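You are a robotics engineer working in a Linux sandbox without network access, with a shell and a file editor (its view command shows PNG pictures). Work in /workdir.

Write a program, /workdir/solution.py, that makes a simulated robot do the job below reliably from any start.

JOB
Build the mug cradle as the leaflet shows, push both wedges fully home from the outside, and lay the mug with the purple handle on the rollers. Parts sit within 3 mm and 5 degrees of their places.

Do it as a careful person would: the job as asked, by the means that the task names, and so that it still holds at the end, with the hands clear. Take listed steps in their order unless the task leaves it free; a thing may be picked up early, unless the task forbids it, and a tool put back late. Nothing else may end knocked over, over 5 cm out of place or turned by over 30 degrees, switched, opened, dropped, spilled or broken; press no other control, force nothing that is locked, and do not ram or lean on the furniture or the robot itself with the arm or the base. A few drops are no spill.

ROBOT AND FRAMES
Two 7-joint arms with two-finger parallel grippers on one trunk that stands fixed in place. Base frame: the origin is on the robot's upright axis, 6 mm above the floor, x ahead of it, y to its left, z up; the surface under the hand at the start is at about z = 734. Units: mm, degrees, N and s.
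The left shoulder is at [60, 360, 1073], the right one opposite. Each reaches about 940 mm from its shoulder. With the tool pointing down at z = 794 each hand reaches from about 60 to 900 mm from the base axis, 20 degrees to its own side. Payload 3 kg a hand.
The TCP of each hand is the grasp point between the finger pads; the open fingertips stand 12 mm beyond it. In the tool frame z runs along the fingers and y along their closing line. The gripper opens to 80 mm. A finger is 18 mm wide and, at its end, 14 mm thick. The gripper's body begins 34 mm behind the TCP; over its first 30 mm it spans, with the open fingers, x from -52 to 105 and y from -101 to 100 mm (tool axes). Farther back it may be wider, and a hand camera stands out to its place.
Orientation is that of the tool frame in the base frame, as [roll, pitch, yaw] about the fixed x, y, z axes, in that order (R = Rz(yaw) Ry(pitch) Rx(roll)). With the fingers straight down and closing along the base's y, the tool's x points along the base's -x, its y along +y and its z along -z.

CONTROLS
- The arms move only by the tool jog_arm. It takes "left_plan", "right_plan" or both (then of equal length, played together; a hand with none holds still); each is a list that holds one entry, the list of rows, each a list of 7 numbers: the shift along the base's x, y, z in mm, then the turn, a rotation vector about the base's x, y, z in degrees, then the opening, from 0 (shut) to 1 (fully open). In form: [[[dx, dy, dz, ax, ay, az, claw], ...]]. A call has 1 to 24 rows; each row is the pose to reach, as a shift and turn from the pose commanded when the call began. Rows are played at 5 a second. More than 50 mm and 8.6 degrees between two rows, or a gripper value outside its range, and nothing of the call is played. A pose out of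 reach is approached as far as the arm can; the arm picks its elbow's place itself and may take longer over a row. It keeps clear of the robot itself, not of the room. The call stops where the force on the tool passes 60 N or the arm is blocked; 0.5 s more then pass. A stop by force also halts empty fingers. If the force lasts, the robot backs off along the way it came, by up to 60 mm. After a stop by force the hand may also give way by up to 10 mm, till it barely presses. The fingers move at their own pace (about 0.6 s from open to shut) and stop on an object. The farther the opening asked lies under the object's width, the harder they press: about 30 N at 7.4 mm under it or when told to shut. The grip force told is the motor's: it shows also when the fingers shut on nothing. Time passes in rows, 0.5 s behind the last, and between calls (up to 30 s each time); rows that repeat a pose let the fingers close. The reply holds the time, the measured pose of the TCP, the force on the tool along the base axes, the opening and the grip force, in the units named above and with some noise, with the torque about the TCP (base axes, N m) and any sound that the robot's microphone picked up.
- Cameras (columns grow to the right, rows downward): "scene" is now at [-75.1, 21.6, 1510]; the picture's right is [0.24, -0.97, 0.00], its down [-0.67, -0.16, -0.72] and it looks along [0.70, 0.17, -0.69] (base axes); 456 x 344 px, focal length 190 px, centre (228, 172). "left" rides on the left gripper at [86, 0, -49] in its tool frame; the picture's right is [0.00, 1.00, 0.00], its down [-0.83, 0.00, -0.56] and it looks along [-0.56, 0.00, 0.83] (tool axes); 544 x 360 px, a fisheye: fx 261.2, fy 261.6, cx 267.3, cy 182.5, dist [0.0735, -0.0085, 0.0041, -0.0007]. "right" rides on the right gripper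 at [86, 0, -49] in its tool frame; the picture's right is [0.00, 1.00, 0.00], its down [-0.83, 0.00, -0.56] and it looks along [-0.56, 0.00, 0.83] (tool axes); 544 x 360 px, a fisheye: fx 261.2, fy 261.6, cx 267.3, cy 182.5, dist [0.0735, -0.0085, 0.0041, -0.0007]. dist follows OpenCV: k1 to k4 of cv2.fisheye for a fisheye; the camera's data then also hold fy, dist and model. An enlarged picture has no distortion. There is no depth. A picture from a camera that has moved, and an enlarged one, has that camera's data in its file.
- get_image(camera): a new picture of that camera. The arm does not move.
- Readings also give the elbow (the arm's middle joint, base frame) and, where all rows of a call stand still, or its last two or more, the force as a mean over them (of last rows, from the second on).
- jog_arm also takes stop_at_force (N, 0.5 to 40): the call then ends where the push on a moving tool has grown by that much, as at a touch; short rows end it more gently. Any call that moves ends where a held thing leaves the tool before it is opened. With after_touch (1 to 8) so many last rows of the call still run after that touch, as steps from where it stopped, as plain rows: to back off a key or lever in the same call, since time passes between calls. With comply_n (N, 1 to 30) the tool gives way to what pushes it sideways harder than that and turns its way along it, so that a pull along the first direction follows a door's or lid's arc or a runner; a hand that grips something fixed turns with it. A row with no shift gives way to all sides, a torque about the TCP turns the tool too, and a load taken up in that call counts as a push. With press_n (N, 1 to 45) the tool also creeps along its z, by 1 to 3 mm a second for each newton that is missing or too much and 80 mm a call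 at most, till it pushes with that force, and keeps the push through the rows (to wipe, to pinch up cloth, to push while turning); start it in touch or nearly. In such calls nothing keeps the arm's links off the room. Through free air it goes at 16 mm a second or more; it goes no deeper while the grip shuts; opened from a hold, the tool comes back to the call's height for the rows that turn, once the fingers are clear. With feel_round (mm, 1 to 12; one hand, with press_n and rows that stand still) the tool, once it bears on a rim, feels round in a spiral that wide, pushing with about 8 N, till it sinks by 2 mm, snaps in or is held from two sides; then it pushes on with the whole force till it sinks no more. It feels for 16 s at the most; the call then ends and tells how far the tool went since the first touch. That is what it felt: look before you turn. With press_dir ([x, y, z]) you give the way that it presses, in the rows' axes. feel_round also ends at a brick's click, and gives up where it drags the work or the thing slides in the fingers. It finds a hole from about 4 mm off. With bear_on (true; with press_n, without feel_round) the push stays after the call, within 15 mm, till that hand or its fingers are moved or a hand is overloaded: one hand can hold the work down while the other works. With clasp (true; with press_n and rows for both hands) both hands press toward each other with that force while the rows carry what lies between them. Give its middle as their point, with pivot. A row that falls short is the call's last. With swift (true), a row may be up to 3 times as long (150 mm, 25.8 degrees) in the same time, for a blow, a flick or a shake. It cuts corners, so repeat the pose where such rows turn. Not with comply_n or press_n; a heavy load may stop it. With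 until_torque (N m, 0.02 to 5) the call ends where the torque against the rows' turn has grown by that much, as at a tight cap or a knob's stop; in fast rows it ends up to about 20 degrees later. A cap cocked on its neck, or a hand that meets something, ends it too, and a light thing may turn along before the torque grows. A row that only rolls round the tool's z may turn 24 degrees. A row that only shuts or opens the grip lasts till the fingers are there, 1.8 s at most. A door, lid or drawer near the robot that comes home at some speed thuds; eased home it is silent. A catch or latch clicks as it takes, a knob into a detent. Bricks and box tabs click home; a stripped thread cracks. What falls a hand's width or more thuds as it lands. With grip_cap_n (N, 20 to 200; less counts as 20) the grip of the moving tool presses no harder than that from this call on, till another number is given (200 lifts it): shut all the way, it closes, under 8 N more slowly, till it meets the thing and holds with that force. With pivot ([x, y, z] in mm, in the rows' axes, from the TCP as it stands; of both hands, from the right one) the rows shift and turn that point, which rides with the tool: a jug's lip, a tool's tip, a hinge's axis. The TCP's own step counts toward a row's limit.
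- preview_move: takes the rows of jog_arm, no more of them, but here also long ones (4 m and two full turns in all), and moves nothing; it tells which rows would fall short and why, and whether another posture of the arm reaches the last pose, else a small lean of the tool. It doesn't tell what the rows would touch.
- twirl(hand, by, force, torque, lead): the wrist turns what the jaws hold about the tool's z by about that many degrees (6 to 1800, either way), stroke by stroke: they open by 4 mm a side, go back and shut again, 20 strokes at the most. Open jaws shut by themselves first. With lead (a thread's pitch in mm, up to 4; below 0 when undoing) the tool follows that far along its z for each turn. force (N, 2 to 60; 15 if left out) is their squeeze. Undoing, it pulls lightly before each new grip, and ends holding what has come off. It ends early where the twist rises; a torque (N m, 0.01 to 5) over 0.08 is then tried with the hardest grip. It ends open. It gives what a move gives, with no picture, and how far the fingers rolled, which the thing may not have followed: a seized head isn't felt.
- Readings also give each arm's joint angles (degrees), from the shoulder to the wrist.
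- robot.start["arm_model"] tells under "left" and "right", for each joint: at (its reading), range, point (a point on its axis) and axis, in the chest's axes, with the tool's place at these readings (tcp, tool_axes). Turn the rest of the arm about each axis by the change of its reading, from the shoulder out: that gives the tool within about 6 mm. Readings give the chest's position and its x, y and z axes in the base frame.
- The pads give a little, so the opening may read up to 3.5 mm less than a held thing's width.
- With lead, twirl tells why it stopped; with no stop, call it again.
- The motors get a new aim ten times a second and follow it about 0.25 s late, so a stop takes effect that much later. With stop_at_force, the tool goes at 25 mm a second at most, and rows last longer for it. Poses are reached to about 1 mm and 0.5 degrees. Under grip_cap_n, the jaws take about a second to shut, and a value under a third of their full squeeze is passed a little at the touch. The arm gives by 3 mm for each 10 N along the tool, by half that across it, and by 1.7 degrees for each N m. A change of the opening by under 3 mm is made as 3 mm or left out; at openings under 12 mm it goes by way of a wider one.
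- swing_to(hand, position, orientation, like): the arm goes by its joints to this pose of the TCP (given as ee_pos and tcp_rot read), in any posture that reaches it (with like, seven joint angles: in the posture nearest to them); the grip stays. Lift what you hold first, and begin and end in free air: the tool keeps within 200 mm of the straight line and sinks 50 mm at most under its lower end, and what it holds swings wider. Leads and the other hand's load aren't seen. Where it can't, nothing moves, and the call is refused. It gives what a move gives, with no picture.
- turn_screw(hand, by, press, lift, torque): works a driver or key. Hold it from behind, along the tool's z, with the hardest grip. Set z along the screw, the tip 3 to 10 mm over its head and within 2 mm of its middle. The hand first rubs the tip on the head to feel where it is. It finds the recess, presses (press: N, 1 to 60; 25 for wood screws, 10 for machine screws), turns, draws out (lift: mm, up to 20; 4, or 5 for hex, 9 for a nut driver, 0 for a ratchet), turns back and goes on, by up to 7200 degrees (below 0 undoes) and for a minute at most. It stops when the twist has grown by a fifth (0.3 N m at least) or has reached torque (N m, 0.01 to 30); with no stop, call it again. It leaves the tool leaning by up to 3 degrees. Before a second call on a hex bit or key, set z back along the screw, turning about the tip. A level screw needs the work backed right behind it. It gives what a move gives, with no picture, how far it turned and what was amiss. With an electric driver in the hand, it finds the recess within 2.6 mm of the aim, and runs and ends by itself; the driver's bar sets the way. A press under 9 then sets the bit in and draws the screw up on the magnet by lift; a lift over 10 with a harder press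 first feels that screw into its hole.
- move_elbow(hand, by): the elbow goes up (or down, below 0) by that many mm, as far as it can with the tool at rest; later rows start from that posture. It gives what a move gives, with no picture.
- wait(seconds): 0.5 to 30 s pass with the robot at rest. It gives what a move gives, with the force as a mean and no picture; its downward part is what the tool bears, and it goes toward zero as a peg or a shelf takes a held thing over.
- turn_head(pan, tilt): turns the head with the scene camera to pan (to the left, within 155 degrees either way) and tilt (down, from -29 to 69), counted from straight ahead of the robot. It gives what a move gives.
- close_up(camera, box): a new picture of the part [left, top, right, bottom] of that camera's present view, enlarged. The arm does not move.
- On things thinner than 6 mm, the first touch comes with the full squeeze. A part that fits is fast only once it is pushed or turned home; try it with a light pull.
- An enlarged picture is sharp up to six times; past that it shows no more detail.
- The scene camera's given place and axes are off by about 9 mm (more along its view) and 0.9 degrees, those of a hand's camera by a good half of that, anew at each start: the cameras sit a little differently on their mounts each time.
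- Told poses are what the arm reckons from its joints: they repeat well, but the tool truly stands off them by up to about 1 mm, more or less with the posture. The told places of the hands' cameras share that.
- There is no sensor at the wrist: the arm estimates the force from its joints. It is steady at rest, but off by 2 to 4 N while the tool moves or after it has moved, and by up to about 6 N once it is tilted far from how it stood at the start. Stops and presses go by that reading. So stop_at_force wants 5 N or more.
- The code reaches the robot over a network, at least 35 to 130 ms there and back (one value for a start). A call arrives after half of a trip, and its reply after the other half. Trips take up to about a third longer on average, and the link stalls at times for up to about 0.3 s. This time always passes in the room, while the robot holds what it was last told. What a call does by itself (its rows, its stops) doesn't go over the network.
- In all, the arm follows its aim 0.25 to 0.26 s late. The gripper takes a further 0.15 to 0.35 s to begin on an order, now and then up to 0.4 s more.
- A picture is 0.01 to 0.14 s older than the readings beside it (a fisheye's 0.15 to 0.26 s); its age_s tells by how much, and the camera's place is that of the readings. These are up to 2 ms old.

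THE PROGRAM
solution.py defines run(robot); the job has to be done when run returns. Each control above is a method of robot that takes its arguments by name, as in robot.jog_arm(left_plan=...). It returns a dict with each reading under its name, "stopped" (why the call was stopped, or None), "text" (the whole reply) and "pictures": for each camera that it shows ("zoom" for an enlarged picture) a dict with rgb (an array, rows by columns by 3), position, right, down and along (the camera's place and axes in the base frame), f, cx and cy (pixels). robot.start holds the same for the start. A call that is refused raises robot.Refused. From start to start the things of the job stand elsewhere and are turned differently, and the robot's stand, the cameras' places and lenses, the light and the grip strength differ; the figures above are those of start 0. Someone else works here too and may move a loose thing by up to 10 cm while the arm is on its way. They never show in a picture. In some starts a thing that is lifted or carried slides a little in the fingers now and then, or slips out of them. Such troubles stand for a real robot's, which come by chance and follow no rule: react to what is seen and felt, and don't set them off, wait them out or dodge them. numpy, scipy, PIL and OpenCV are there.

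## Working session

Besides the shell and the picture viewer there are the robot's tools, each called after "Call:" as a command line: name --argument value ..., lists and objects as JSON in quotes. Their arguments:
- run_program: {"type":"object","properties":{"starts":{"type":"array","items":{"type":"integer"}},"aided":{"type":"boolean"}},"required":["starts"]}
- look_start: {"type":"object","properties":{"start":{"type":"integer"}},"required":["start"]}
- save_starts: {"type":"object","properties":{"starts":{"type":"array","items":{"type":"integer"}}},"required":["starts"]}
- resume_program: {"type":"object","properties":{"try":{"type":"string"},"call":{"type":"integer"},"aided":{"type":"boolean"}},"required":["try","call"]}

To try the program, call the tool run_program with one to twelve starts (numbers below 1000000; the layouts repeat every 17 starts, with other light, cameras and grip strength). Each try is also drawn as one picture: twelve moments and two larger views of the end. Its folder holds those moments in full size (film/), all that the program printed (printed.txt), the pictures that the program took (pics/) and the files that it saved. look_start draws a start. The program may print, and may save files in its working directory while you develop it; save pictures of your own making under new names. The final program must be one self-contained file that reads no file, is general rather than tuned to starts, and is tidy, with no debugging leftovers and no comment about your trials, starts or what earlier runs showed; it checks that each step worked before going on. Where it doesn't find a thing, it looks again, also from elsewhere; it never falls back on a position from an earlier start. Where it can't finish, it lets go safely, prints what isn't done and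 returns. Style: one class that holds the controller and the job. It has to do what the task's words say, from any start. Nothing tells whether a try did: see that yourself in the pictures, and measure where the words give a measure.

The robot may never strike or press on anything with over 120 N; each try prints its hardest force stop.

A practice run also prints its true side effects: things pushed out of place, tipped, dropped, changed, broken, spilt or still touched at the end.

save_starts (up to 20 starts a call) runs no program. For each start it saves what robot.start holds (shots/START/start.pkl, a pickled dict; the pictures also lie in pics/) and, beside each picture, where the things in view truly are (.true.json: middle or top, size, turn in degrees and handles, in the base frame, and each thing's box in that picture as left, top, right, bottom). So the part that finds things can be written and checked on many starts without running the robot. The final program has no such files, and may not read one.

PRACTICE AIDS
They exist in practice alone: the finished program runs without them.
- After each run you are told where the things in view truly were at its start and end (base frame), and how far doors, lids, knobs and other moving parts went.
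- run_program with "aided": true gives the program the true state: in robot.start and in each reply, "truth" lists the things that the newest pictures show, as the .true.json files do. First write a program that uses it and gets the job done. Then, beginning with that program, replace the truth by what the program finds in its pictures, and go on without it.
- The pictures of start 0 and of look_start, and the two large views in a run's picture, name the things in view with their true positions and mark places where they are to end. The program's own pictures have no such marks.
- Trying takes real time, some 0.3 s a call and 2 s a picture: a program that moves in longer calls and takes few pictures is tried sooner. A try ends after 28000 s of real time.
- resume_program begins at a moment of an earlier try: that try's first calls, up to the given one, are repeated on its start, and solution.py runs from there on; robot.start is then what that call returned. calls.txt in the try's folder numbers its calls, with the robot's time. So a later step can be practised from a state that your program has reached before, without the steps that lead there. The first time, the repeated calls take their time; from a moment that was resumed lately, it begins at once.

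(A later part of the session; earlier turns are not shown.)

```bash
cd /workdir && cat src/d_*.py src/e_*.py src/f_*.py
```

```text
# ---------------------------------------------------------------- the arms

SIDE = {"left": 1, "right": -1}
OTHER = {"left": "right", "right": "left"}
DOWN = frame_of(-X, Y, -Z)
HAND, FINGERS = hand_shape(), {side: finger_shape(side) for side in (1, -1)}
HAND_CLOUD, FINGER_CLOUD = cloud(HAND, 14), cloud(FINGERS[1], 5)
WRIST_CLOUD = np.concatenate([np.c_[circle(24) * np.sin(a), np.full(24, -np.cos(a))] * 85 for a in (0.2, 0.6, 1, 1.4)])
HAND_BALLS = [(0, 70, -70, 52), (0, -70, -70, 52), (0, 0, -70, 60), (0, 35, -10, 32), (0, -35, -10, 32),
              (88, 0, -68, 36), (0, 0, -140, 60), (0, 0, -215, 65), (0, 0, -270, 55)]  # x, y, z, radius
PARK_POSTURE = [-17, -27, 0, 150, 0, 57, -50]
CHART_CORNER, CHART_CELL = np.array([240.0, -750.0]), 1.5


def tool_pose(point, yaw=0.0, tilt=0.0, roll=0.0):
    """The tool pointing down, its camera toward -x; `tilt` swings the fingertips toward x."""
    return shift(*point) @ turn(z=yaw) @ turn(y=-tilt) @ turn(x=roll) @ DOWN


def shoulder(hand):
    return np.array([60.0, 360.0 * SIDE[hand], 1073.0])


def wrapped(hand, twist):
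    """A twist against the line from the shoulder, counted the way round that the last joint can turn."""
    return SIDE[hand] * ((SIDE[hand] * twist + 225) % 360 - 225)


def wrist(hand, poses):
    """For tool poses: where the wrist is when it trails toward the shoulder, and the last joint's twist."""
    flange = poses[..., :3, 3] - 207 * poses[..., :3, 2]
    aside = unit(np.einsum("...ij,...i->...j", poses[..., :3, :2], shoulder(hand) - flange))
    twist = wrapped(hand, np.degrees(np.arctan2(aside[..., 1], aside[..., 0])))
    return flange + 88 * np.einsum("...ij,...j->...i", poses[..., :3, :2], aside), twist


def hand_screens(pose, opening):
    return [(HAND, pose, 1.0)] + [(FINGERS[side], pose @ shift(y=side * opening / 2), 1.0) for side in FINGERS]


def strain(hand, poses):
    """How awkward tool poses are for an arm; infinite where it cannot take them."""
    place, twist = wrist(hand, poses)
    arm, twist = place - shoulder(hand), SIDE[hand] * twist
    lean = np.degrees(np.arccos(np.clip(-poses[..., 2, 2], -1, 1)))
    forearm = 12 + 2.75 * np.sqrt(np.maximum(719 - norm(arm), 0))
    bend = np.degrees(np.arccos((unit(arm) * poses[..., :3, 2]).sum(-1).clip(-1, 1))) - forearm
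    able = (norm(arm) < 709) & (lean < 62) & (bend > -15) & (twist > 0.6 * lean - 190) & (twist < 105 - 0.2 * lean)
    return np.where(able, (lean / 45) ** 2 + ((twist + 40) / 130) ** 2 + ramp(norm(arm), 690, 709), np.inf)


def route(hand, begin, end, pace):
    """Poses up to `pace` mm apart that lead straight to `end`, turning the way round that the wrist can."""
    def terms(pose):
        swing = unit(np.cross(-Z, pose[:3, 2])) * angle(-Z, pose[:3, 2])
        bearing = heading(pose[:3, 3] - shoulder(hand))
        return np.r_[pose[:3, 3], swing, bearing + wrapped(hand, heading(-(turn(*-swing) @ pose)[:3, 0]) - bearing)]
    way = terms(end) - terms(begin)
    count = int(max(norm(way[:3]) / pace, (norm(way[3:6]) + abs(way[6])) / 8)) + 1
    return [shift(*t[:3]) @ turn(*t[3:6]) @ turn(z=t[6]) @ DOWN
            for t in np.linspace(terms(begin), terms(end), count + 1)[1:]]


def arm_gap(hand, poses, other_poses):
    """The least room between a hand with its forearm and the other hand with its, over all these poses."""
    def balls(arm, tools):
        tools = np.array(tools)
        joint = wrist(arm, tools)[0]
        back = unit(shoulder(arm) + 250 * Z - joint)
        middles = [tools[:, :3] @ [*ball[:3], 1] for ball in HAND_BALLS] + [joint + back * d for d in (0, 110, 220)]
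        return np.concatenate(middles), np.repeat([ball[3] for ball in HAND_BALLS] + [105, 105, 85], len(tools))
    (first, first_radii), (second, second_radii) = balls(hand, poses), balls(OTHER[hand], other_poses)
    return (norm(first[:, None] - second) - first_radii[:, None] - second_radii).min()


def ground_of(things, table):
    """Height charts of the things on the table: `fine` with 2 mm of room round them, `wide` with 10 mm."""
    chart = np.full((640, 1000), table, np.float32)
    faces = [face for t in things
             for face in apply(t.pose, t.solid.triangles[t.solid.facing @ t.pose[2, :3] > 0.1] * t.scale)]
    for face in sorted(faces, key=lambda corners: corners[:, 2].max()):
        corners = np.int32((face[:, 1::-1] - CHART_CORNER[::-1]) / CHART_CELL * 16)
        cv2.fillConvexPoly(chart, corners, max(table, float(face[:, 2].max())), shift=4)
    return SimpleNamespace(fine=cv2.dilate(chart, cv2.getStructuringElement(cv2.MORPH_CROSS, (3, 3))),
                           wide=cv2.dilate(chart, cv2.getStructuringElement(cv2.MORPH_ELLIPSE, (13, 13))))


def height_at(chart, points):
    cells = np.int32((points[:, :2] - CHART_CORNER) / CHART_CELL + 0.5)
    return chart.take(np.ravel_multi_index(cells.T, chart.shape, mode="clip"))


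def above(chart, points):
    return (points[:, 2] - height_at(chart, points)).min()


def headroom(ground, hand, pose, opening):
    """How far a hand may sink from a pose before it comes too near to anything."""
    finger = FINGER_CLOUD + [0, opening / 2, 0]
    return min(above(ground.fine, apply(pose, np.concatenate([finger, finger * [1, -1, 1]]))) - 0.4,
               above(ground.wide, np.concatenate([apply(pose, HAND_CLOUD), WRIST_CLOUD + wrist(hand, pose)[0]])) - 3.5)


# ---------------------------------------------------------------- the kit

def pinches(point, across, toward, width, depth, swings, cost=0.0):
    """Grips that close along `across` on a point of a thing. The fingers come along `toward`, swung about
    their closing line by each of `swings`, and their foremost corner goes `depth` past the point."""
    grips = []
    for swing, way in grid(swings, [1, -1]):
        sine, cosine = np.sin(np.radians(abs(swing))), np.cos(np.radians(swing))
        inset = np.interp(abs(swing), [0, 30], [8.75, min(0.7 * depth, 8.75)])
        on_pad = np.array([(inset - 8.75) * np.sign(swing) * way, 0, 12 - (depth - inset * sine) / cosine])
        axes = frame_of(np.cross(across * way, toward), across * way, toward)
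        grips.append(SimpleNamespace(pose=shift(*point) @ turn(*across * swing) @ axes @ shift(*-on_pad),
                                     width=width, cost=cost + (swing / 45) ** 2))
    return grips


def make_base():
    return make_thing("base", base_shape(), yaws=span(42, 3), spread=48, grain=4.0,
                      leeway=np.array([20, 20, 20, 0.05, 0.05, 5]))


def make_rack(k):
    """The slotted block with both cheeks standing in it."""
    block, places = box(-58.5, 58.5, -48.75, 48.75, 0, 16), [(0.7, y, 17.9) for y in (29, -29)]
    cheeks = [placed(cheek_shape(), shift(*place)) for place in places]
    return make_thing("slotted block", joined(block, *cheeks), k, solid=block, places=np.array(places) * k,
                      yaws=span(40, 4), colour_height=35, spread=60, leeway=np.array([10, 10, 1, 0.3, 0.3, 5]))


def make_cheek(k):
    grips = pinches([POST_X * k, 0, 97 * k], Y, -Z, 2 * CHEEK_HALF * k, 13, span(45, 15))
    for side in (1, -1):
        grips += pinches([POST_X * k, 0, 58 * k], X, side * Y, 29.2 * k, 3, [-50, -40, -26, 0, 26, 40, 50], 2)
    return make_thing("cheek", cheek_shape(), k, grips=grips, stances=[turn(x=lean) for lean in span(90, 30)],
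                      lays=[(turn(), 0), (turn(x=90), 1), (turn(x=-90), 1)], spread=120, grain=4.0)


def make_roller(k):
    rubber = rod_shape(ROLLER_RADIUS, ROLLER_HALF)
    grips = [grip for along, roll in grid(span(30, 15), span(12, 12)) for grip in pinches(
        [along, 0, 0], apply(turn(x=roll), Y), apply(turn(x=roll), -Z), 2 * ROLLER_RADIUS * k,
        7.5 - 0.15 * abs(roll), span(45, 15), (along / 30) ** 2 + abs(roll) / 8)]
    return make_thing("roller", rubber, k, solid=joined(rubber, rod_shape(AXLE_RADIUS, AXLE_HALF)), grips=grips,
                      lays=[(turn(), 0)], yaws=np.arange(-90, 90, 6), colour=BLACK,
                      spread=33)


def make_rest(k):
    grips = [grip for along in span(25, 25) for grip in pinches(
        [0, along, REST_THICK / 2 * k], X, -Z, 41 * k, 2.5, span(20, 10), abs(along) / 25)]
    return make_thing("hand rest", rest_shape(), k, grips=grips, lays=[(turn(), 0)], yaws=np.arange(-90, 90, 3),
                      stances=[turn(x=lean) for lean in (0, 20, -20)], colour=GREEN,
                      spread=30)


def make_wedge(k):
    grips = [grip for x, cost in ((-7.5, 0), (-12.5, 0.2), (-15.5, 1)) for grip in pinches(
        [x * k, 0, 14 * k], Y, -Z, TONGUE * k, 6.5, span(30, 15), cost)]
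    for side in (1, -1):
        grips += pinches([-6.75 * k, 0, 18.5 * k], X, side * Y, 13.5 * k, 2.6,
                         -side * np.array([0, 20, 26, 33, 40, 45, 50]), 1)
        grips += pinches([-6.75 * k, 2.5 * side, 15 * k], X, -Z, 13.5 * k, 4.5, span(30, 15), 1.5)
    leans = [turn(y=y) @ turn(x=x) for x in (0, 90, -90) for y in (0, 28, -28)]
    return make_thing("wedge", wedge_shape(), k, grips=grips, yaws=np.arange(0, 360, 15),
                      stances=leans + [turn(x=x) for x in (60, -60, 120, -120)] + [turn(y=-90), turn(y=150)],
                      lays=[(turn(x=lean), (lean / 10) ** 2) for lean in span(18, 6)], colour=RED,
                      colour_height=5, spread=12, grain=1.5, least_score=0.73,
                      leeway=np.array([10, 10, 10, 20, 20, 20.0]))


def make_mug(k):
    grips = []
    for out in circle(12)[2:-1]:
        grips += pinches([*out * 38.2 * k, 84 * k], np.r_[out, 0], -Z, 5, 12, span(45, 15))
    for lean in span(24, 8):
        grips += pinches([76.5 * k, 0, 45 * k], apply(turn(z=lean), Y), apply(turn(z=lean), -X), 13 * k, 15,
                         [0, -20, -35, -45, -55], 0.5 + (lean / 16) ** 2)
    return make_thing("mug", mug_shape(), k, grips=grips, lays=[(turn(), 0)], yaws=np.arange(0, 360, 10),
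                      stances=[turn(), *(turn(x=roll) @ turn(y=-90) for roll in (115, -115))],
                      colour=PURPLE, colour_height=70, spread=54, heavy=True)


def tipping(part, pose, goal):
    """The poses in which a heavy part tips over on the spot, just clear of what it stood on,
    until the side is up that is up in the goal."""
    up = pose[:3, :3] @ goal[2, :3]
    if not part.heavy or angle(up, Z) < 30:
        return []
    spot = shift(*centre(part, pose)[:2], world_cloud(part, pose)[:, 2].min() + 2.5)
    return [spot @ resting(part, turn(*unit(np.cross(up, Z)) * share * angle(up, Z)) @ pose)
            for share in np.linspace(0, 1, 19)]


# ---------------------------------------------------------------- the controller and the job

class Setback(Exception):
    """A step did not work out."""


class CradleBuilder:
    def __init__(self, robot):
        self.robot, self.state = robot, robot.start
        self.aim = {hand: self.tool(hand) for hand in SIDE}
        self.jaws = dict.fromkeys(SIDE, 80.0)
        self.cameras = {}
        for hand in SIDE:
            camera = SimpleNamespace(name=hand, error=np.zeros(6), leeway=np.array([5, 5, 6, 0.6, 0.6, 0.6]),
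                                     shake=np.array([0.4, 0.4, 0.4, 0.04, 0.04, 0.04]))
            camera.whole_view = make_view(robot.start["pictures"][hand], camera)
            camera.mount = inverse(self.tool(hand)) @ camera.whole_view.told
            self.cameras[hand] = camera
        self.level = TABLE_LEVEL + BOARD_THICK
        self.base = self.board = None
        self.things, self.seats, self.overviews = [], [], []

    # ------------------------------------------------------------ moving

    def tool(self, hand):
        axes = Rotation.from_euler("xyz", self.state[hand + "_tcp_rot"], degrees=True).as_matrix()
        return frame_of(*axes.T, self.state[hand + "_ee_pos"])

    def known(self):
        return [thing for thing in self.things if thing.pose is not None]

    def load(self, hand):
        return next((thing for thing in self.things if thing.holder == hand), None)

    def pose_of(self, thing):
        return self.tool(thing.holder) @ thing.pose if thing.holder else thing.pose

    def ground(self, *without, seat=None):
        """Height charts of what is on the table: as it is now, or as it will be when it is a seat's turn."""
        earlier = list(takewhile(lambda s: s is not seat, self.open_seats())) if seat else []
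        samples, gone = {thing.name: thing for thing in self.things}, {s.kind for s in earlier}
        staying = [t for t in self.known()
                   if not t.holder and (t.seat or t.name not in gone) and all(t is not w for w in without)]
        return ground_of(staying + [copy_of(samples[s.kind], pose=s.place()) for s in earlier],
                         self.level - BOARD_THICK)

    def play(self, hand, poses, **options):
        """Sends a hand through the poses in one call; tells whether it arrived."""
        begin = self.aim[hand]
        rows = [np.r_[pose[:3, 3] - begin[:3, 3], turn_of(pose @ inverse(begin)), self.jaws[hand] / 80].tolist()
                for pose in poses]
        self.state = self.robot.jog_arm(**{hand + "_plan": [rows]}, **options)
        miss = offset(poses[-1], self.tool(hand))
        arrived = not self.state["stopped"] and norm(miss[:3]) < 3 and norm(miss[3:]) < 1.5
        self.aim[hand] = displaced(poses[-1], miss * (0.3 if arrived else 1))
        for part in self.things:
            if part.holder and self.state[part.holder + "_opening"] < max(part.grip.width - 5, 2):
                self.lose(part)
                raise Setback(f"the {part.name} has slipped out of the fingers")
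        return arrived

    def move(self, hand, end, pace=45, **options):
        for _ in range(4):
            poses = route(hand, self.aim[hand], end, pace)
            if len(poses) < 24:
                return self.play(hand, [*poses, end], **options)
            if not self.play(hand, poses[:20], **options) and self.state["stopped"]:
                break
        return False

    def set_jaws(self, hand, opening):
        self.jaws[hand] = opening
        self.play(hand, [self.aim[hand]] * 3)

    def fly(self, hand, end, make_room=True):
        """Takes a hand, with what it holds, up, over everything and down to a pose."""
        ground, load, path = self.ground(), self.load(hand), [self.aim[hand], *route(hand, self.aim[hand], end, 12)]
        level = max(pose[2, 3] + 18 - min(headroom(ground, hand, pose, self.state[hand + "_opening"]),
                                          above(ground.wide, world_cloud(load, pose @ load.pose)) if load else np.inf)
                    for pose in path)
        up, over = (shift(z=max(0, level - pose[2, 3])) @ pose for pose in (self.aim[hand], end))
        if make_room and arm_gap(hand, [up, *route(hand, up, over, 25), end], [self.aim[OTHER[hand]]]) < 10:
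            self.park(OTHER[hand])
        arrived = True
        for stop in (up, over, end):
            if norm(offset(self.aim[hand], stop)) > 1.5:
                arrived = self.move(hand, stop, 25 if load else 45)
                if self.state["stopped"]:
                    raise Setback(f"the {hand} hand was stopped on its way")
        return arrived

    def travel(self, hand, end):
        """Flies a hand to a pose. An empty one whose arm has wound itself up comes again by way of its park."""
        arrived = self.fly(hand, end)
        if not self.load(hand) and abs(self.state[hand + "_joint angles"][2]) > (75 if arrived else 35):
            self.park(hand)
            arrived = self.fly(hand, end)
        return arrived

    def park(self, hand):
        """Takes a hand out of the way, and sets its elbow upright. A loaded hand stays over the board."""
        if self.load(hand):
            spot = apply(self.board.pose, [-120, 300 * SIDE[hand], 170])
            self.fly(hand, frame_of(*self.aim[hand][:3, :3].T, spot), make_room=False)
            return
        self.fly(hand, tool_pose([420, 500 * SIDE[hand], self.level + 280], -30 * SIDE[hand]), make_room=False)
        if abs(self.state[hand + "_joint angles"][2]) > 8:
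            with suppress(self.robot.Refused):
                self.state = self.robot.swing_to(hand=hand, position=self.state[hand + "_ee_pos"],
                                                 orientation=self.state[hand + "_tcp_rot"], like=PARK_POSTURE)
                self.aim[hand] = self.tool(hand)

    # ------------------------------------------------------------ looking

    def picture(self, hand, box=None):
        reply = self.robot.close_up(camera=hand, box=box) if box else self.robot.get_image(camera=hand)
        view = make_view(reply["pictures"]["zoom" if box else hand], self.cameras[hand])
        view.tools = {arm: self.tool(arm) for arm in SIDE}
        view.screens = [s for arm in SIDE for s in hand_screens(view.tools[arm], self.state[arm + "_opening"])]
        return view

    def zoom(self, hand, point, radius):
        """An enlarged picture of what lies within `radius` of a point."""
        view = self.cameras[hand].whole_view
        view.told = self.tool(hand) @ self.cameras[hand].mount
        middle = np.clip(project(view, point), 20, view.size - 20)
        half = radius * view.focal[0] / norm(point - view.told[:3, 3])
        return self.picture(hand, np.int32([*np.maximum(middle - half, 0), *np.minimum(middle + half, view.size)]).tolist())

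    def face(self, hand, points, azimuth, elevation, distance, clear_of=None):
        """Brings a hand's camera to a free place near the one asked for, from which the points can be seen.
        The azimuth counts from the robot's front toward the hand's own side. The other hand makes room,
        unless `clear_of` lists poses that it is to take."""
        options = grid(azimuth + span(75, 15), [18, 26, 35, 45, 55, 65, 78], distance * np.array([0.8, 1, 1.2, 1.45, 1.75]))
        eyes = points.mean(0) + [d * apply(turn(z=-SIDE[hand] * a) @ turn(y=e), -X) for a, e, d in options]
        poses = np.array([tool_pose(place, -SIDE[hand] * a, 58 - e) @ shift(*-self.cameras[hand].mount[:3, 3])
                          for place, (a, e, _) in zip(eyes, options)])
        costs = np.abs(options - [azimuth, elevation, distance]) @ [1 / 25, 1 / 15, 1 / 70] + strain(hand, poses) / 4
        screens = [(t.shape, t.pose, t.scale) for t in self.known() if not t.holder]
        screens += hand_screens(clear_of[0], self.state[OTHER[hand] + "_opening"]) if clear_of else []
        ground, best = self.ground(), (np.inf, None)
        for i in np.argsort(costs):
            if costs[i] >= best[0]:
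                break
            if (poses[i][2, 3] > self.level + 150 and headroom(ground, hand, poses[i], 80) > 20
                    and (not clear_of or arm_gap(hand, [poses[i]], clear_of) > 20)):
                best = min(best, (costs[i] + 8 * hidden(eyes[i], points, screens).mean(), i))
        if best[1] is None:
            raise Setback(f"the {hand} hand has no place to look from")
        self.jaws[hand] = 80.0
        self.travel(hand, poses[best[1]], make_room=not clear_of)

    def look_round(self, spot, radius, swing=0):
        """Views of a spot by the nearer of the free hands: one from above and two from the sides."""
        hand = min((arm for arm in SIDE if not self.load(arm)), key=lambda arm: norm(spot - shoulder(arm)))
        ahead, views = swing - SIDE[hand] * heading(spot - shoulder(hand)), []
        for azimuth, elevation in ((0, 78), (-35, 45), (45, 45)):
            self.face(hand, spot + np.c_[circle(8) * min(radius / 3, 40), np.zeros(8)], ahead + azimuth, elevation,
                      max(270, 1.6 * radius))
            views.append(self.zoom(hand, spot, radius))
        return views

    def overlook(self, turn_number):
        """Whole pictures of the table from both hands; each turn looks from other places."""
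        x, y, yaw = [(610, 230, 0), (660, 300, 55), (560, 190, -15)][turn_number % 3]
        for hand in sorted(SIDE, key=lambda arm: SIDE[arm] * self.aim[arm][1, 3]):
            if not self.load(hand):
                self.jaws[hand] = 80.0
                self.travel(hand, tool_pose([x, y * SIDE[hand], self.level + 320], -yaw * SIDE[hand], -4))
                self.overviews.append(self.picture(hand))

    def examine(self, thing, spot, swing=0):
        """Searches for the thing round a spot from close by; tells whether it is there."""
        views = self.look_round(spot, thing.radius + thing.spread + 8, swing)
        best = search(views, thing, spot, self.ground(), self.known())
        if best.score > thing.least_score:
            thing.pose = self.settled(thing, best.pose)
        return thing.pose is not None

    def settled(self, thing, pose):
        """The pose set down on the board or the table if it all but rests there; a roller's z is turned up."""
        if thing.name == "roller":
            pose = pose @ turn(x=heading([pose[2, 2], -pose[2, 1]]))
        gaps = self.level - np.array([0, BOARD_THICK]) + (resting(thing, pose) - pose)[2, 3]
        return shift(z=gaps[np.abs(gaps) < 2.5].sum()) @ pose

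    def find(self, thing):
        """Looks for a thing where it last was, then all over the table, and again from other places."""
        for turn_number, swing in enumerate((0, 25, -25)):
            if thing.last_seen is not None and self.examine(thing, thing.last_seen, swing):
                return
            if turn_number or not self.overviews:
                self.overlook(turn_number)
            for spot in patches(self.overviews, thing, self.ground(), self.known(), 2 + turn_number):
                if self.examine(thing, spot, swing):
                    return
        raise Setback(f"the {thing.name} is nowhere to be seen")

    # ------------------------------------------------------------ taking stock

    def centre_camera(self, hand):
        """Measures where a hand's camera sits from the finger pads that it sees; returns views and pads."""
        views = [self.picture(hand, [left, 240, left + 120, 360]) for left in (70, 345)]
        pads = [make_thing("pad", pad_shape(side), pose=shift(y=side * self.state[hand + "_opening"] / 2),
                           holder=hand, leeway=np.array([0.05, 0.15, 0.05, 0.02, 0.02, 0.02])) for side in FINGERS]
        for view in views:
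            view.screens = []
        tries = []
        for error in sorted(grid(*[span(5, 5)] * 3), key=norm):
            self.cameras[hand].error = np.r_[error, 0, 0, 0]
            fitted = [copy_of(pad) for pad in pads]
            fit(views, fitted, reaches=(8, 5, 3, 1.5, 0.8, 0.4), calibrate=True)
            tries.append((min(pad.support for pad in fitted), self.cameras[hand].error))
            if tries[-1][0] > 0.8:
                break
        self.cameras[hand].error = max(tries, key=lambda entry: entry[0])[1]
        return views, pads

    def calibrate(self, hand, base):
        """Fits a hand's camera, the base and the kit's size to views of the base; returns all that went in."""
        pad_views, pads = self.centre_camera(hand)
        views, camera, tries = [], self.cameras[hand], []
        for place in ((-5, 65, 380), (80, 50, 310), (25, 38, 330)):
            self.face(hand, base.pose[None, :3, 3], *place)
            views.append(self.zoom(hand, base.pose[:3, 3], 150))
            if place[1] > 45:
                self.overviews.append(self.picture(hand))
        error = camera.error
        for guess in guesses(views, base, base.pose[:3, 3], self.level + span(24, 4), 4):
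            camera.error = error
            fit(views + pad_views, [guess, *pads], reaches=(9, 7, 5, 3, 1.5, 0.8), calibrate=True, rescale=True)
            tries.append((guess, camera.error))
        base, camera.error = max(tries, key=lambda entry: entry[0].support)
        return base, views + pad_views, pads

    def find_base(self):
        for turn_number in range(3):
            self.overlook(turn_number)
            views, base = self.overviews[-2:], make_base()
            found = [guess for spot in patches(views, base, self.ground(), [], 6)
                     for guess in guesses(views, base, spot, self.level + span(16, 8), 1)]
            if not found:
                continue
            base, left_views, left_pads = self.calibrate("left", max(found, key=lambda guess: guess.score))
            base, right_views, right_pads = self.calibrate("right", base)
            fit(left_views + right_views, [base, *left_pads, *right_pads], calibrate=True, rescale=True)
            if base.support > 0.65:
                return base
        raise Setback("the cradle's base is nowhere to be seen")

    def board_reach(self, outward, distances, places):
        """How far the board reaches from the base's middle: to where its grey gives way to the table's wood."""
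        flat = distances[:, None, None] * outward + places[:, None] * np.abs(np.cross(outward, Z))
        points = apply(self.base.pose, flat - BASE_HEIGHT * self.base.scale * Z)
        steps = []
        for view in self.overviews:
            pixels = project(view, points)
            warmth = np.log(read_at(view.rgb, pixels) + 4) @ [0.6, 0.4, -1]
            steps.append(np.median(np.gradient(warmth, axis=0) * within(view, pixels), axis=1))
        return distances[np.convolve(np.sum(steps, 0), np.hanning(7), "same").argmax()]

    def take_stock(self):
        self.base = self.find_base()
        k, pose = self.base.scale, self.base.pose
        self.level = pose[2, 3] - BASE_HEIGHT * k
        front = self.board_reach(-X, np.arange(170.0, 240), span(300, 10))
        left, right = (self.board_reach(way, np.arange(330.0, 450), span(110, 10) - 60) for way in (Y, -Y))
        self.board = make_thing("board", painted(box(-front, 125, -right, left, -BOARD_THICK, 0), WHITE),
                                pose=pose @ shift(z=-BASE_HEIGHT * k), front=-front)
        leaflet = make_thing("leaflet", painted(box(165, 400, -350, 350, 0, 260), WHITE), pose=self.board.pose)
        self.things = [self.base, self.board, leaflet]
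        rack, cheeks = make_rack(k), [make_cheek(k), make_cheek(k)]
        self.find(rack)
        for cheek, place in zip(cheeks, rack.places):
            cheek.pose = rack.pose @ shift(*place)
        self.things += [make_thing(rack.name, rack.solid, k, pose=rack.pose), *cheeks]
        for make in (make_mug, make_rest, make_roller, make_roller, make_wedge, make_wedge):
            self.things.append(make(k))
        self.find_missing()

    def find_missing(self, needed=None):
        """Looks for all that is missing. Parts that are not needed yet may come to light later."""
        for thing in self.things:
            if thing.pose is None:
                with suppress(*[Setback] * (thing.name != needed)):
                    self.find(thing)
```

```bash
cd /workdir && cat src/g_*.py
```

```text
    # ------------------------------------------------------------ the places of the parts

    def list_seats(self):
        """The leaflet's steps. A part comes in from `way` (in the base's axes), is lined up `entry` before
        its place and let go `short` of it, and is watched by the other hand from `post`."""
        k, cheek_seats = self.base.scale, []

        def on_cheek(side, x, y, z):
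            slot = cheek_seats[side > 0]
            return (slot.part.pose if slot.part else slot.place()) @ shift(x * k, y * k, z * k)

        def between_cheeks(x, z):
            left, right = (on_cheek(side, x, 0, z)[:3, 3] for side in (1, -1))
            return shift(*(left + right) / 2) @ turn(z=heading(left - right) - 90)

        def seat(name, kind, place, entry, post, variants=((turn(), 0),), short=-0.4, way=Z):
            return SimpleNamespace(name=name, kind=kind, place=place, way=way, entry=entry * k, short=short,
                                   post=post, variants=variants, part=None)

        sides = (("right", -1), ("left", 1))
        axle = NOTCH_FLOOR + AXLE_RADIUS
        mug_axis = axle + np.sqrt((MUG_RADIUS + ROLLER_RADIUS) ** 2 - NOTCH_X ** 2)
        rolls = [(turn(z=yaw) @ turn(x=roll), abs(roll) / 30) for yaw, roll in grid([0, 180], span(28, 7))]
        cheek_seats += [seat(name + " cheek", "cheek", lambda s=s: self.base.pose @ shift(SLOT_X * k, s * SLOT_Y * k),
                             19, (85, 26, 330)) for name, s in sides]
        return [
            *cheek_seats,
            *(seat(name + " roller", "roller", lambda s=s: between_cheeks(s * NOTCH_X, axle) @ turn(z=90), 21,
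                   (35, 35, 330), rolls, short=6) for name, s in (("rear", 1), ("front", -1))),
            seat("hand rest", "hand rest", lambda: between_cheeks(POST_X, POST_TOP) @ shift(z=(LEDGE - POST_TOP) * k),
                 33, (55, 26, 350), [(turn(), 0), (turn(z=180), 0)]),
            *(seat(name + " wedge", "wedge",
                   lambda s=s: on_cheek(s, POST_X, s * CHEEK_HALF, EYELET_Z - TONGUE / 2) @ turn(z=-90 * s),
                   28, (20, 18, 260), short=11, way=s * Y) for name, s in sides),
            seat("mug", "mug", lambda: between_cheeks(0, mug_axis) @ frame_of(Z, -X, -Y, [0, MUG_HEIGHT * k / 2, 0]),
                 16, (65, 35, 350))]

    def way_in(self, seat, variant, distance):
        """A part's pose at a distance before its place."""
        return shift(*self.base.pose[:3, :3] @ seat.way * distance) @ seat.place() @ variant

    def nearest_place(self, part, seat, pose, short=0.0):
        pose = self.settled(part, pose)
        places = [self.way_in(seat, variant, short) for variant, _ in seat.variants]
        return pose, min(places, key=lambda place: norm(offset(place, pose)[3:]))

    def off_seat(self, part, seat, pose, short=0.0):
        """By how many mm and degrees a part in this pose misses its place."""
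        pose, goal = self.nearest_place(part, seat, pose, short)
        return norm(centre(part, pose) - centre(part, goal)), norm(offset(goal, pose)[3:])

    # ------------------------------------------------------------ planning

    def grip_costs(self, ground, hand, part, poses, costs, taking):
        """Adds to `costs` what it takes to hold the part in all these poses with each grip."""
        grips = np.array([grip.pose for grip in part.grips])
        tools = [pose @ grips for pose in poses]
        tools.append(tools[0] @ shift(z=-HOVER) if taking else shift(z=25) @ tools[0])
        costs = costs + strain(hand, np.array(tools)).mean(0)
        for i in np.flatnonzero(np.isfinite(costs)):
            opening = part.grips[i].width + (SLACK_TO_TAKE if taking else SLACK_TO_LEAVE)
            if any(headroom(ground, hand, tool[i], opening) < 0 for tool in tools):
                costs[i] = np.inf
        return costs

    def free_places(self, part):
        """Poses in which the part might be laid on the board before the cradle, and what speaks against each."""
        spots = grid(np.linspace(self.board.front + 22, -110, 4), span(280, 40), np.arange(0, 360, 30))
        lays = [(resting(part, lay), cost) for lay, cost in part.lays]
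        frames = np.array([self.board.pose @ shift(x, y) @ turn(z=yaw) for x, y, yaw in spots])
        return (np.concatenate([frames @ lay for lay, _ in lays]),
                np.concatenate([np.abs(spots[:, 1]) / 1000 + cost for _, cost in lays]))

    def has_room(self, ground, part, pose):
        points = world_cloud(part, pose)
        foot = apply(inverse(self.board.pose), points[points[:, 2] < self.level + 3])
        return above(ground.wide, points) > -0.5 and foot[:, 0].min(initial=0) > self.board.front + 6

    def take_costs(self, ground, part):
        own = np.array([grip.cost for grip in part.grips])
        return {hand: self.grip_costs(ground, hand, part, [part.pose], own, True) for hand in SIDE}

    def can_take(self, ground, part):
        return np.isfinite(list(self.take_costs(ground, part).values())).any()

    def plan(self, part, seat, away_from=None):
        """The best way to take the part toward its seat: with one grip all the way, or else to a place
        on the board, if possible one from which one grip will do. With `away_from` it has to be such
        a place, well away from that point."""
        now, then = self.ground(part), self.ground(part, seat=seat)
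        own, grips = (np.array([getattr(grip, key) for grip in part.grips]) for key in ("cost", "pose"))
        ways = [([self.way_in(seat, variant, distance) for distance in (seat.entry, seat.short + 2)], cost)
                for variant, cost in seat.variants]
        give = {hand: np.array([self.grip_costs(then, hand, part, way, own + cost, False) for way, cost in ways])
                for hand in SIDE}
        take, best_give = self.take_costs(now, part), {hand: give[hand].min(0) for hand in SIDE}

        def direct(pose):
            tips = tipping(part, pose, seat.place())[3::3]
            if any(above(then.fine, world_cloud(part, tip)) < 0 for tip in tips):
                return SimpleNamespace(cost=np.inf)
            plan = self.cheapest(then, part, [pose, *tips], best_give, True)
            return copy_of(plan, place=None, variant=seat.variants[give[plan.hand][:, plan.index].argmin()][0])

        def least(costs):
            totals = [strain(hand, places[:, None] @ grips[np.isfinite(c)]) + c[np.isfinite(c)]
                      for hand, c in costs.items()]
            return np.concatenate(totals, 1).min(1, initial=np.inf)

        best = direct(part.pose) if away_from is None else SimpleNamespace(cost=np.inf)
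        if best.cost > DETOUR:
            places, extra = self.free_places(part)
            if away_from is not None:
                extra += np.where(norm(places[:, :3, 3] - away_from) < 200, np.inf, 0)
            bounds = DETOUR + extra + least(take) + np.minimum(least(best_give), DEAD_END)
            for i in np.argsort(bounds)[:1500]:
                if bounds[i] >= best.cost - 0.3:
                    break
                if self.has_room(now, part, places[i]) and self.has_room(then, part, places[i]):
                    plan = self.cheapest(now, part, [places[i]], take, False)
                    if np.isfinite(plan.cost):
                        plan.cost += DETOUR + extra[i] + min(direct(places[i]).cost, DEAD_END)
                        best = min(best, plan, key=lambda option: option.cost)
        return best

    def plans(self, seat):
        """Lists of plans, the most pressing first: for parts that the growing cradle would shut in,
        for the seat's own parts, and for parts that stand in the way of those."""
        last = {s.kind: s for s in self.open_seats()}
        loose = [part for part in self.known() if part.name in last and not part.seat]
        own = [part for part in loose if part.name == seat.kind]
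        yield [self.plan(part, seat if part.name == seat.kind else last[part.name]) for part in loose
               if not self.can_take(self.ground(part, seat=last[part.name]), part)]
        yield [self.plan(part, seat) for part in own]
        yield [self.plan(other, last[other.name], part.pose[:3, 3]) for part in own for other in loose
               if other is not part and self.can_take(self.ground(part, other), part)]

    def cheapest(self, ground, part, poses, costs, taking):
        """The hand and grip that hold the part in these poses at the least cost, counting those given."""
        totals = {hand: self.grip_costs(ground, hand, part, poses, costs[hand], taking) for hand in costs}
        hand = min(totals, key=lambda arm: totals[arm].min())
        index = totals[hand].argmin()
        return SimpleNamespace(part=part, hand=hand, index=index, grip=part.grips[index], place=poses[0],
                               cost=totals[hand][index])

    # ------------------------------------------------------------ handling

    def recheck(self, hand, part):
        """Looks at the part from the hand that hovers over it, and finds it anew if it has moved."""
        view, seen = self.zoom(hand, centre(part, part.pose), part.radius + 12), copy_of(part, leeway=np.full(6, 2.0))
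        others = [thing for thing in self.known() if thing is not part]
        fit([view], [seen], others)
        moved = centre(part, seen.pose) - centre(part, part.pose)
        if seen.support < 0.55 or norm(moved) > 5 or norm(offset(part.pose, seen.pose)[3:]) > 5:
            self.lose(part)
            raise Setback(f"the {part.name} is no longer where it was")
        sight = centre(part, seen.pose) - eye(view)[:3, 3]
        part.pose = shift(*-sight * moved[2] / sight[2]) @ seen.pose

    def lose(self, part):
        """Forgets a part's pose, but not where to look for it first."""
        part.last_seen = centre(part, self.pose_of(part))
        part.pose = part.holder = None
        part.last_seen[2] = height_at(self.ground().fine, part.last_seen[None])[0] + part.colour_height
        self.overviews = []

    def take(self, hand, part, grip):
        self.jaws[hand] = grip.width + SLACK_TO_TAKE
        if not self.travel(hand, part.pose @ grip.pose @ shift(z=-HOVER)):
            grip.cost += 3
            raise Setback(f"the {hand} hand does not get to the {part.name}")
        self.recheck(hand, part)
        target = part.pose @ grip.pose
        self.move(hand, target @ shift(z=-28))
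        if not self.move(hand, target, stop_at_force=8):
            if norm(offset(target, self.tool(hand))[:3]) > 2.5:
                self.move(hand, target @ shift(z=-HOVER))
                grip.cost += 3
                self.lose(part)
                raise Setback(f"the fingers do not get round the {part.name}")
            self.move(hand, shift(z=1) @ self.aim[hand])
        self.set_jaws(hand, 0)
        part.pose, part.holder, part.grip, self.overviews = inverse(grip.pose), hand, grip, []
        if abs(self.state[hand + "_opening"] - grip.width) > 4:
            self.let_go(part)
            self.lose(part)
            raise Setback(f"the fingers did not close on the {part.name}")

    def let_go(self, part):
        hand = part.holder
        part.pose, part.holder = self.tool(hand) @ part.pose, None
        self.set_jaws(hand, min(80.0, self.state[hand + "_opening"] + SLACK_TO_LEAVE))
        self.move(hand, shift(z=45) @ self.aim[hand], 15)

    def carry(self, part, pose):
        if not self.travel(part.holder, pose @ inverse(part.pose)):
            part.grip.cost += 3
            raise Setback(f"the {part.holder} hand does not get there")

    def ease(self, part, pose, **options):
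        """Moves the held part slowly and straight to a pose."""
        return self.move(part.holder, pose @ inverse(part.pose), 8, **options)

    def fit_held(self, views, part):
        """Measures how the part sits in the fingers; it can slide and turn between them."""
        closing, tool = np.abs(part.pose[1, :3]), views[0].tools[part.holder]
        others = [thing for thing in self.known() if thing is not part]

        def fitted(pose, reach):
            held = copy_of(part, pose=pose, leeway=np.r_[5 - 4.5 * closing, 1 + 9 * closing] + 4 * part.heavy)
            fit(views, [held], others, (reach, 0.6 * reach, 1.2, 0.6))
            judge(views, held, others)
            return held

        options = [fitted(part.pose, 2), fitted(part.pose, 6)]
        if max(option.support for option in options) < 0.8:
            reach, poses = span(20, part.grain), [tool @ turn(y=swing) @ part.pose for swing in span(48, 4)]
            options += [fitted(inverse(tool) @ guess.pose, 3)
                        for guess in likeliest(views, part, poses, grid(reach, [0], reach) @ tool[:3, :3].T, 3)]
        best = max(options, key=lambda option: option.score)
        if best.support < 0.5:
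            raise Setback(f"the {part.name} cannot be made out in the fingers")
        part.pose = best.pose

    def cradle(self):
        """The base with the parts that are on it, as one thing."""
        members = [self.base, *(seat.part for seat in self.seats if seat.part)]
        frames = [inverse(self.base.pose) @ thing.pose for thing in members]
        shapes = [placed(t.shape, frame_of(*f[:3, :3].T, f[:3, 3] / t.scale)) for t, f in zip(members, frames)]
        return copy_of(self.base, shape=joined(*shapes), members=members, frames=frames,
                       leeway=np.array([5, 5, 0.02, 0.01, 0.01, 3]))

    def fit_cradle(self, views, *held):
        """Measures the base, the parts on it and a held part anew: the base stands loose, and the parts have play."""
        cradle, others = self.cradle(), [thing for thing in self.known()[1:] if not thing.seat]
        options = [copy_of(cradle), copy_of(cradle)]
        for option, reach in zip(options, (3, 10)):
            fit(views, [option], others, (reach, 0.5 * reach, 1.5, 0.8))
        cradle = max(options, key=lambda option: option.support)
        if cradle.support < 0.45:
            raise Setback("the cradle is no longer as it was")
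        self.base.pose, fitted = cradle.pose, [copy_of(cradle, shape=self.base.shape)]
        for part, frame in zip(cradle.members[1:], cradle.frames[1:]):
            part.pose, place = self.nearest_place(part, part.seat, cradle.pose @ frame)
            fitted.append(copy_of(part, anchor=place, leeway=np.array([0.3, 0.3, 0.2, 0.4, 0.4, 0.4])))
        for part in held:
            self.fit_held(views, part)
            fitted.append(copy_of(part, leeway=np.full(6, 0.5)))
        fit(views, fitted, [thing for thing in others if not thing.holder], (2, 1.2, 0.8, 0.5))
        for thing, seen in zip([*cradle.members, *held], fitted):
            thing.pose, thing.support = seen.pose, seen.support

    def put_down(self, part, place):
        hand = part.holder
        self.carry(part, shift(z=25) @ place)
        self.fit_held([self.zoom(hand, centre(part, self.tool(hand) @ part.pose), part.radius + 12)], part)
        tool = self.aim[hand]
        sink = world_cloud(part, tool @ part.pose)[:, 2].min() - self.level
        self.move(hand, shift(z=-min(sink, headroom(self.ground(), hand, tool, part.grip.width))) @ tool, stop_at_force=6)
        self.let_go(part)
        self.lose(part)

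    def measure(self, part):
        """Looks at a part on or near the cradle from both hands; returns its pose."""
        views = [self.zoom(hand, centre(part, self.pose_of(part)), part.radius + 38) for hand in SIDE]
        self.fit_cradle(views, *[part] * bool(part.holder))
        return self.pose_of(part)

    def enter(self, part, seat, variant):
        """Lines the held part up and leads it in; backs out again if it does not get there."""
        for _ in range(3):
            self.ease(part, self.way_in(seat, variant, seat.entry))
            if norm(offset(self.measure(part), self.way_in(seat, variant, seat.entry))) < 2:
                break
        self.ease(part, self.way_in(seat, variant, seat.entry - 2.5))
        before = self.aim[part.holder]
        self.ease(part, self.way_in(seat, variant, seat.short), stop_at_force=7)
        try:
            miss, twist = self.off_seat(part, seat, self.measure(part), seat.short)
        except Setback:
            miss = twist = np.inf
        if miss > 2 or twist > 4:
            self.move(part.holder, shift(*self.base.pose[:3, :3] @ seat.way * 6) @ before, 8)
        return miss <= 2 and twist <= 4

    def push_home(self, wedge, seat):
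        """Pushes a wedge in with one finger while the other one backs the tenon."""
        k, hand_costs = wedge.scale, dict.fromkeys(SIDE, 0.0)
        width = (WEDGE_HEAD + 2 * CHEEK_HALF) * k
        grips = pinches([width / 2 - WEDGE_HEAD * k, 0, 14 * k], X, -Z, width, 4, span(30, 10))
        plan = self.cheapest(self.ground(wedge), copy_of(wedge, grips=grips), [seat.place()], hand_costs, True)
        target = seat.place() @ plan.grip.pose
        self.jaws[plan.hand] = width + 40
        self.travel(plan.hand, shift(z=25) @ target)
        if self.move(plan.hand, target, stop_at_force=6):
            self.set_jaws(plan.hand, 0)
            wedge.pose = self.way_in(seat, turn(), max(self.state[plan.hand + "_opening"] - width, 0))
            self.set_jaws(plan.hand, width + 40)
        self.move(plan.hand, shift(z=45) @ target, 15)

    def insert(self, part, seat, variant):
        hand = part.holder
        tips = tipping(part, self.tool(hand) @ part.pose, seat.place())
        if tips:
            self.play(hand, [pose @ inverse(part.pose) for pose in tips])
        self.carry(part, self.way_in(seat, variant, seat.entry + 16))
        tools = [self.way_in(seat, variant, distance) @ inverse(part.pose)
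                 for distance in (seat.entry, seat.short, seat.entry + 16)]
        self.face(OTHER[hand], world_cloud(part, self.way_in(seat, variant, seat.entry))[::4], *seat.post,
                  clear_of=[*tools, shift(z=45) @ tools[1]])
        for _ in range(4):
            self.measure(part)
            if self.enter(part, seat, variant):
                break
        else:
            raise Setback("it does not go in")
        self.let_go(part)
        part.pose = shift(z=-seat.short * seat.way[2]) @ part.pose
        self.finish(part, seat)

    def finish(self, part, seat):
        if seat.kind == "wedge":
            self.push_home(part, seat)
        part.seat, seat.part = seat, part
        self.measure(part)
        if not self.holds(seat):
            raise Setback("it does not sit in its place")

    def holds(self, seat):
        """Whether a part, just measured, sits in its place. If not, its step counts as not done."""
        part = seat.part
        miss, twist = self.off_seat(part, seat, part.pose)
        if part.support < 0.5 or miss > 2.5 or twist > 4:
            part.seat = seat.part = None
            if part.support < 0.75:
                self.lose(part)
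        return seat.part is not None

    def survey(self):
        """Looks the cradle over, wherever it stands now; tells whether all its parts sit in their places."""
        for radius, swing in ((165, 0), (260, 0), (165, 25), (260, -25)):
            views = self.look_round(self.base.pose[:3, 3] + 35 * Z, radius, swing)
            cradle, reach = self.cradle(), span(radius - 150, 4)
            found = likeliest(views, cradle, [cradle.pose @ turn(z=yaw) for yaw in span(45, 3)],
                              grid(reach, reach, [0]), 3)
            for guess in [cradle, *found]:
                fit(views, [guess])
            best = max([cradle, *found], key=lambda guess: guess.support)
            if best.support > 0.55:
                for thing, frame in zip(cradle.members, cradle.frames):
                    thing.pose = best.pose @ frame
                self.fit_cradle(views)
                return all([self.holds(seat) for seat in self.seats if seat.part])
        raise Setback("the cradle cannot be made out")

    def set_aside(self, part):
        """Lays a held part on the nearest free place that its grip allows."""
        hand, ground, pose = part.holder, self.ground(), self.tool(part.holder) @ part.pose
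        places, costs = self.free_places(copy_of(part, lays=[*part.lays, (pose, 10)]))
        tools = places @ inverse(part.pose)
        costs += strain(hand, tools) + norm(places[:, :3, 3] - pose[:3, 3]) / 200
        for i in np.argsort(costs)[:np.isfinite(costs).sum()]:
            if (self.has_room(ground, part, places[i])
                    and headroom(ground, hand, tools[i], part.grip.width + SLACK_TO_LEAVE) > -3):
                return self.put_down(part, places[i])
        raise Setback(f"there is no room to lay the {part.name} down")

    # ------------------------------------------------------------ the job

    def advance(self, seat):
        """Takes the next step toward filling a seat."""
        self.find_missing(seat.kind)
        for part in self.known():
            if part.name == seat.kind and not part.seat:
                miss, twist = self.off_seat(part, seat, part.pose)
                if (miss < 20 and twist < 15) if seat.kind == "wedge" else (miss < 2.5 and twist < 4):
                    self.face("left", part.pose[None, :3, 3], *seat.post)
                    return self.finish(part, seat)
        for plans in self.plans(seat):
            if plans := [plan for plan in plans if np.isfinite(plan.cost)]:
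                plan = min(plans, key=lambda p: p.cost + norm(p.part.pose[:3, 3] - seat.place()[:3, 3]) / 200)
                self.take(plan.hand, plan.part, plan.grip)
                if plan.place is None:
                    return self.insert(plan.part, seat, plan.variant)
                return self.put_down(plan.part, plan.place)
        raise Setback("there is no way to take it")

    def recover(self):
        self.survey()
        for part in self.things:
            if part.holder:
                self.set_aside(part)

    def mount(self, seat):
        """Works on a seat until it is filled, or until an earlier one has come undone."""
        in_order = True
        for _ in range(10):
            try:
                if not in_order:
                    self.recover()
                    in_order = True
                if seat.part or seat is not self.open_seats()[0]:
                    return
                self.advance(seat)
                if seat.part:
                    return
            except Setback as setback:
                print(f"{seat.name}: {setback}")
                in_order = False
        raise Setback(f"the {seat.name} could not be put in place")

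    def open_seats(self):
        return [seat for seat in self.seats if not seat.part]

    def build(self):
        try:
            self.take_stock()
            self.seats = self.list_seats()
            for _ in range(2 * len(self.seats)):
                if not self.open_seats() and self.survey():
                    break
                self.mount(self.open_seats()[0])
        except Setback as setback:
            print(setback)
        for hand in SIDE:
            self.park(hand)
        undone = [seat.name for seat in self.open_seats()] if self.seats else ["all steps"]
        print("Not done: " + ", ".join(undone) if undone else "The cradle is built and the mug lies on it.")


def run(robot):
    CradleBuilder(robot).build()
```

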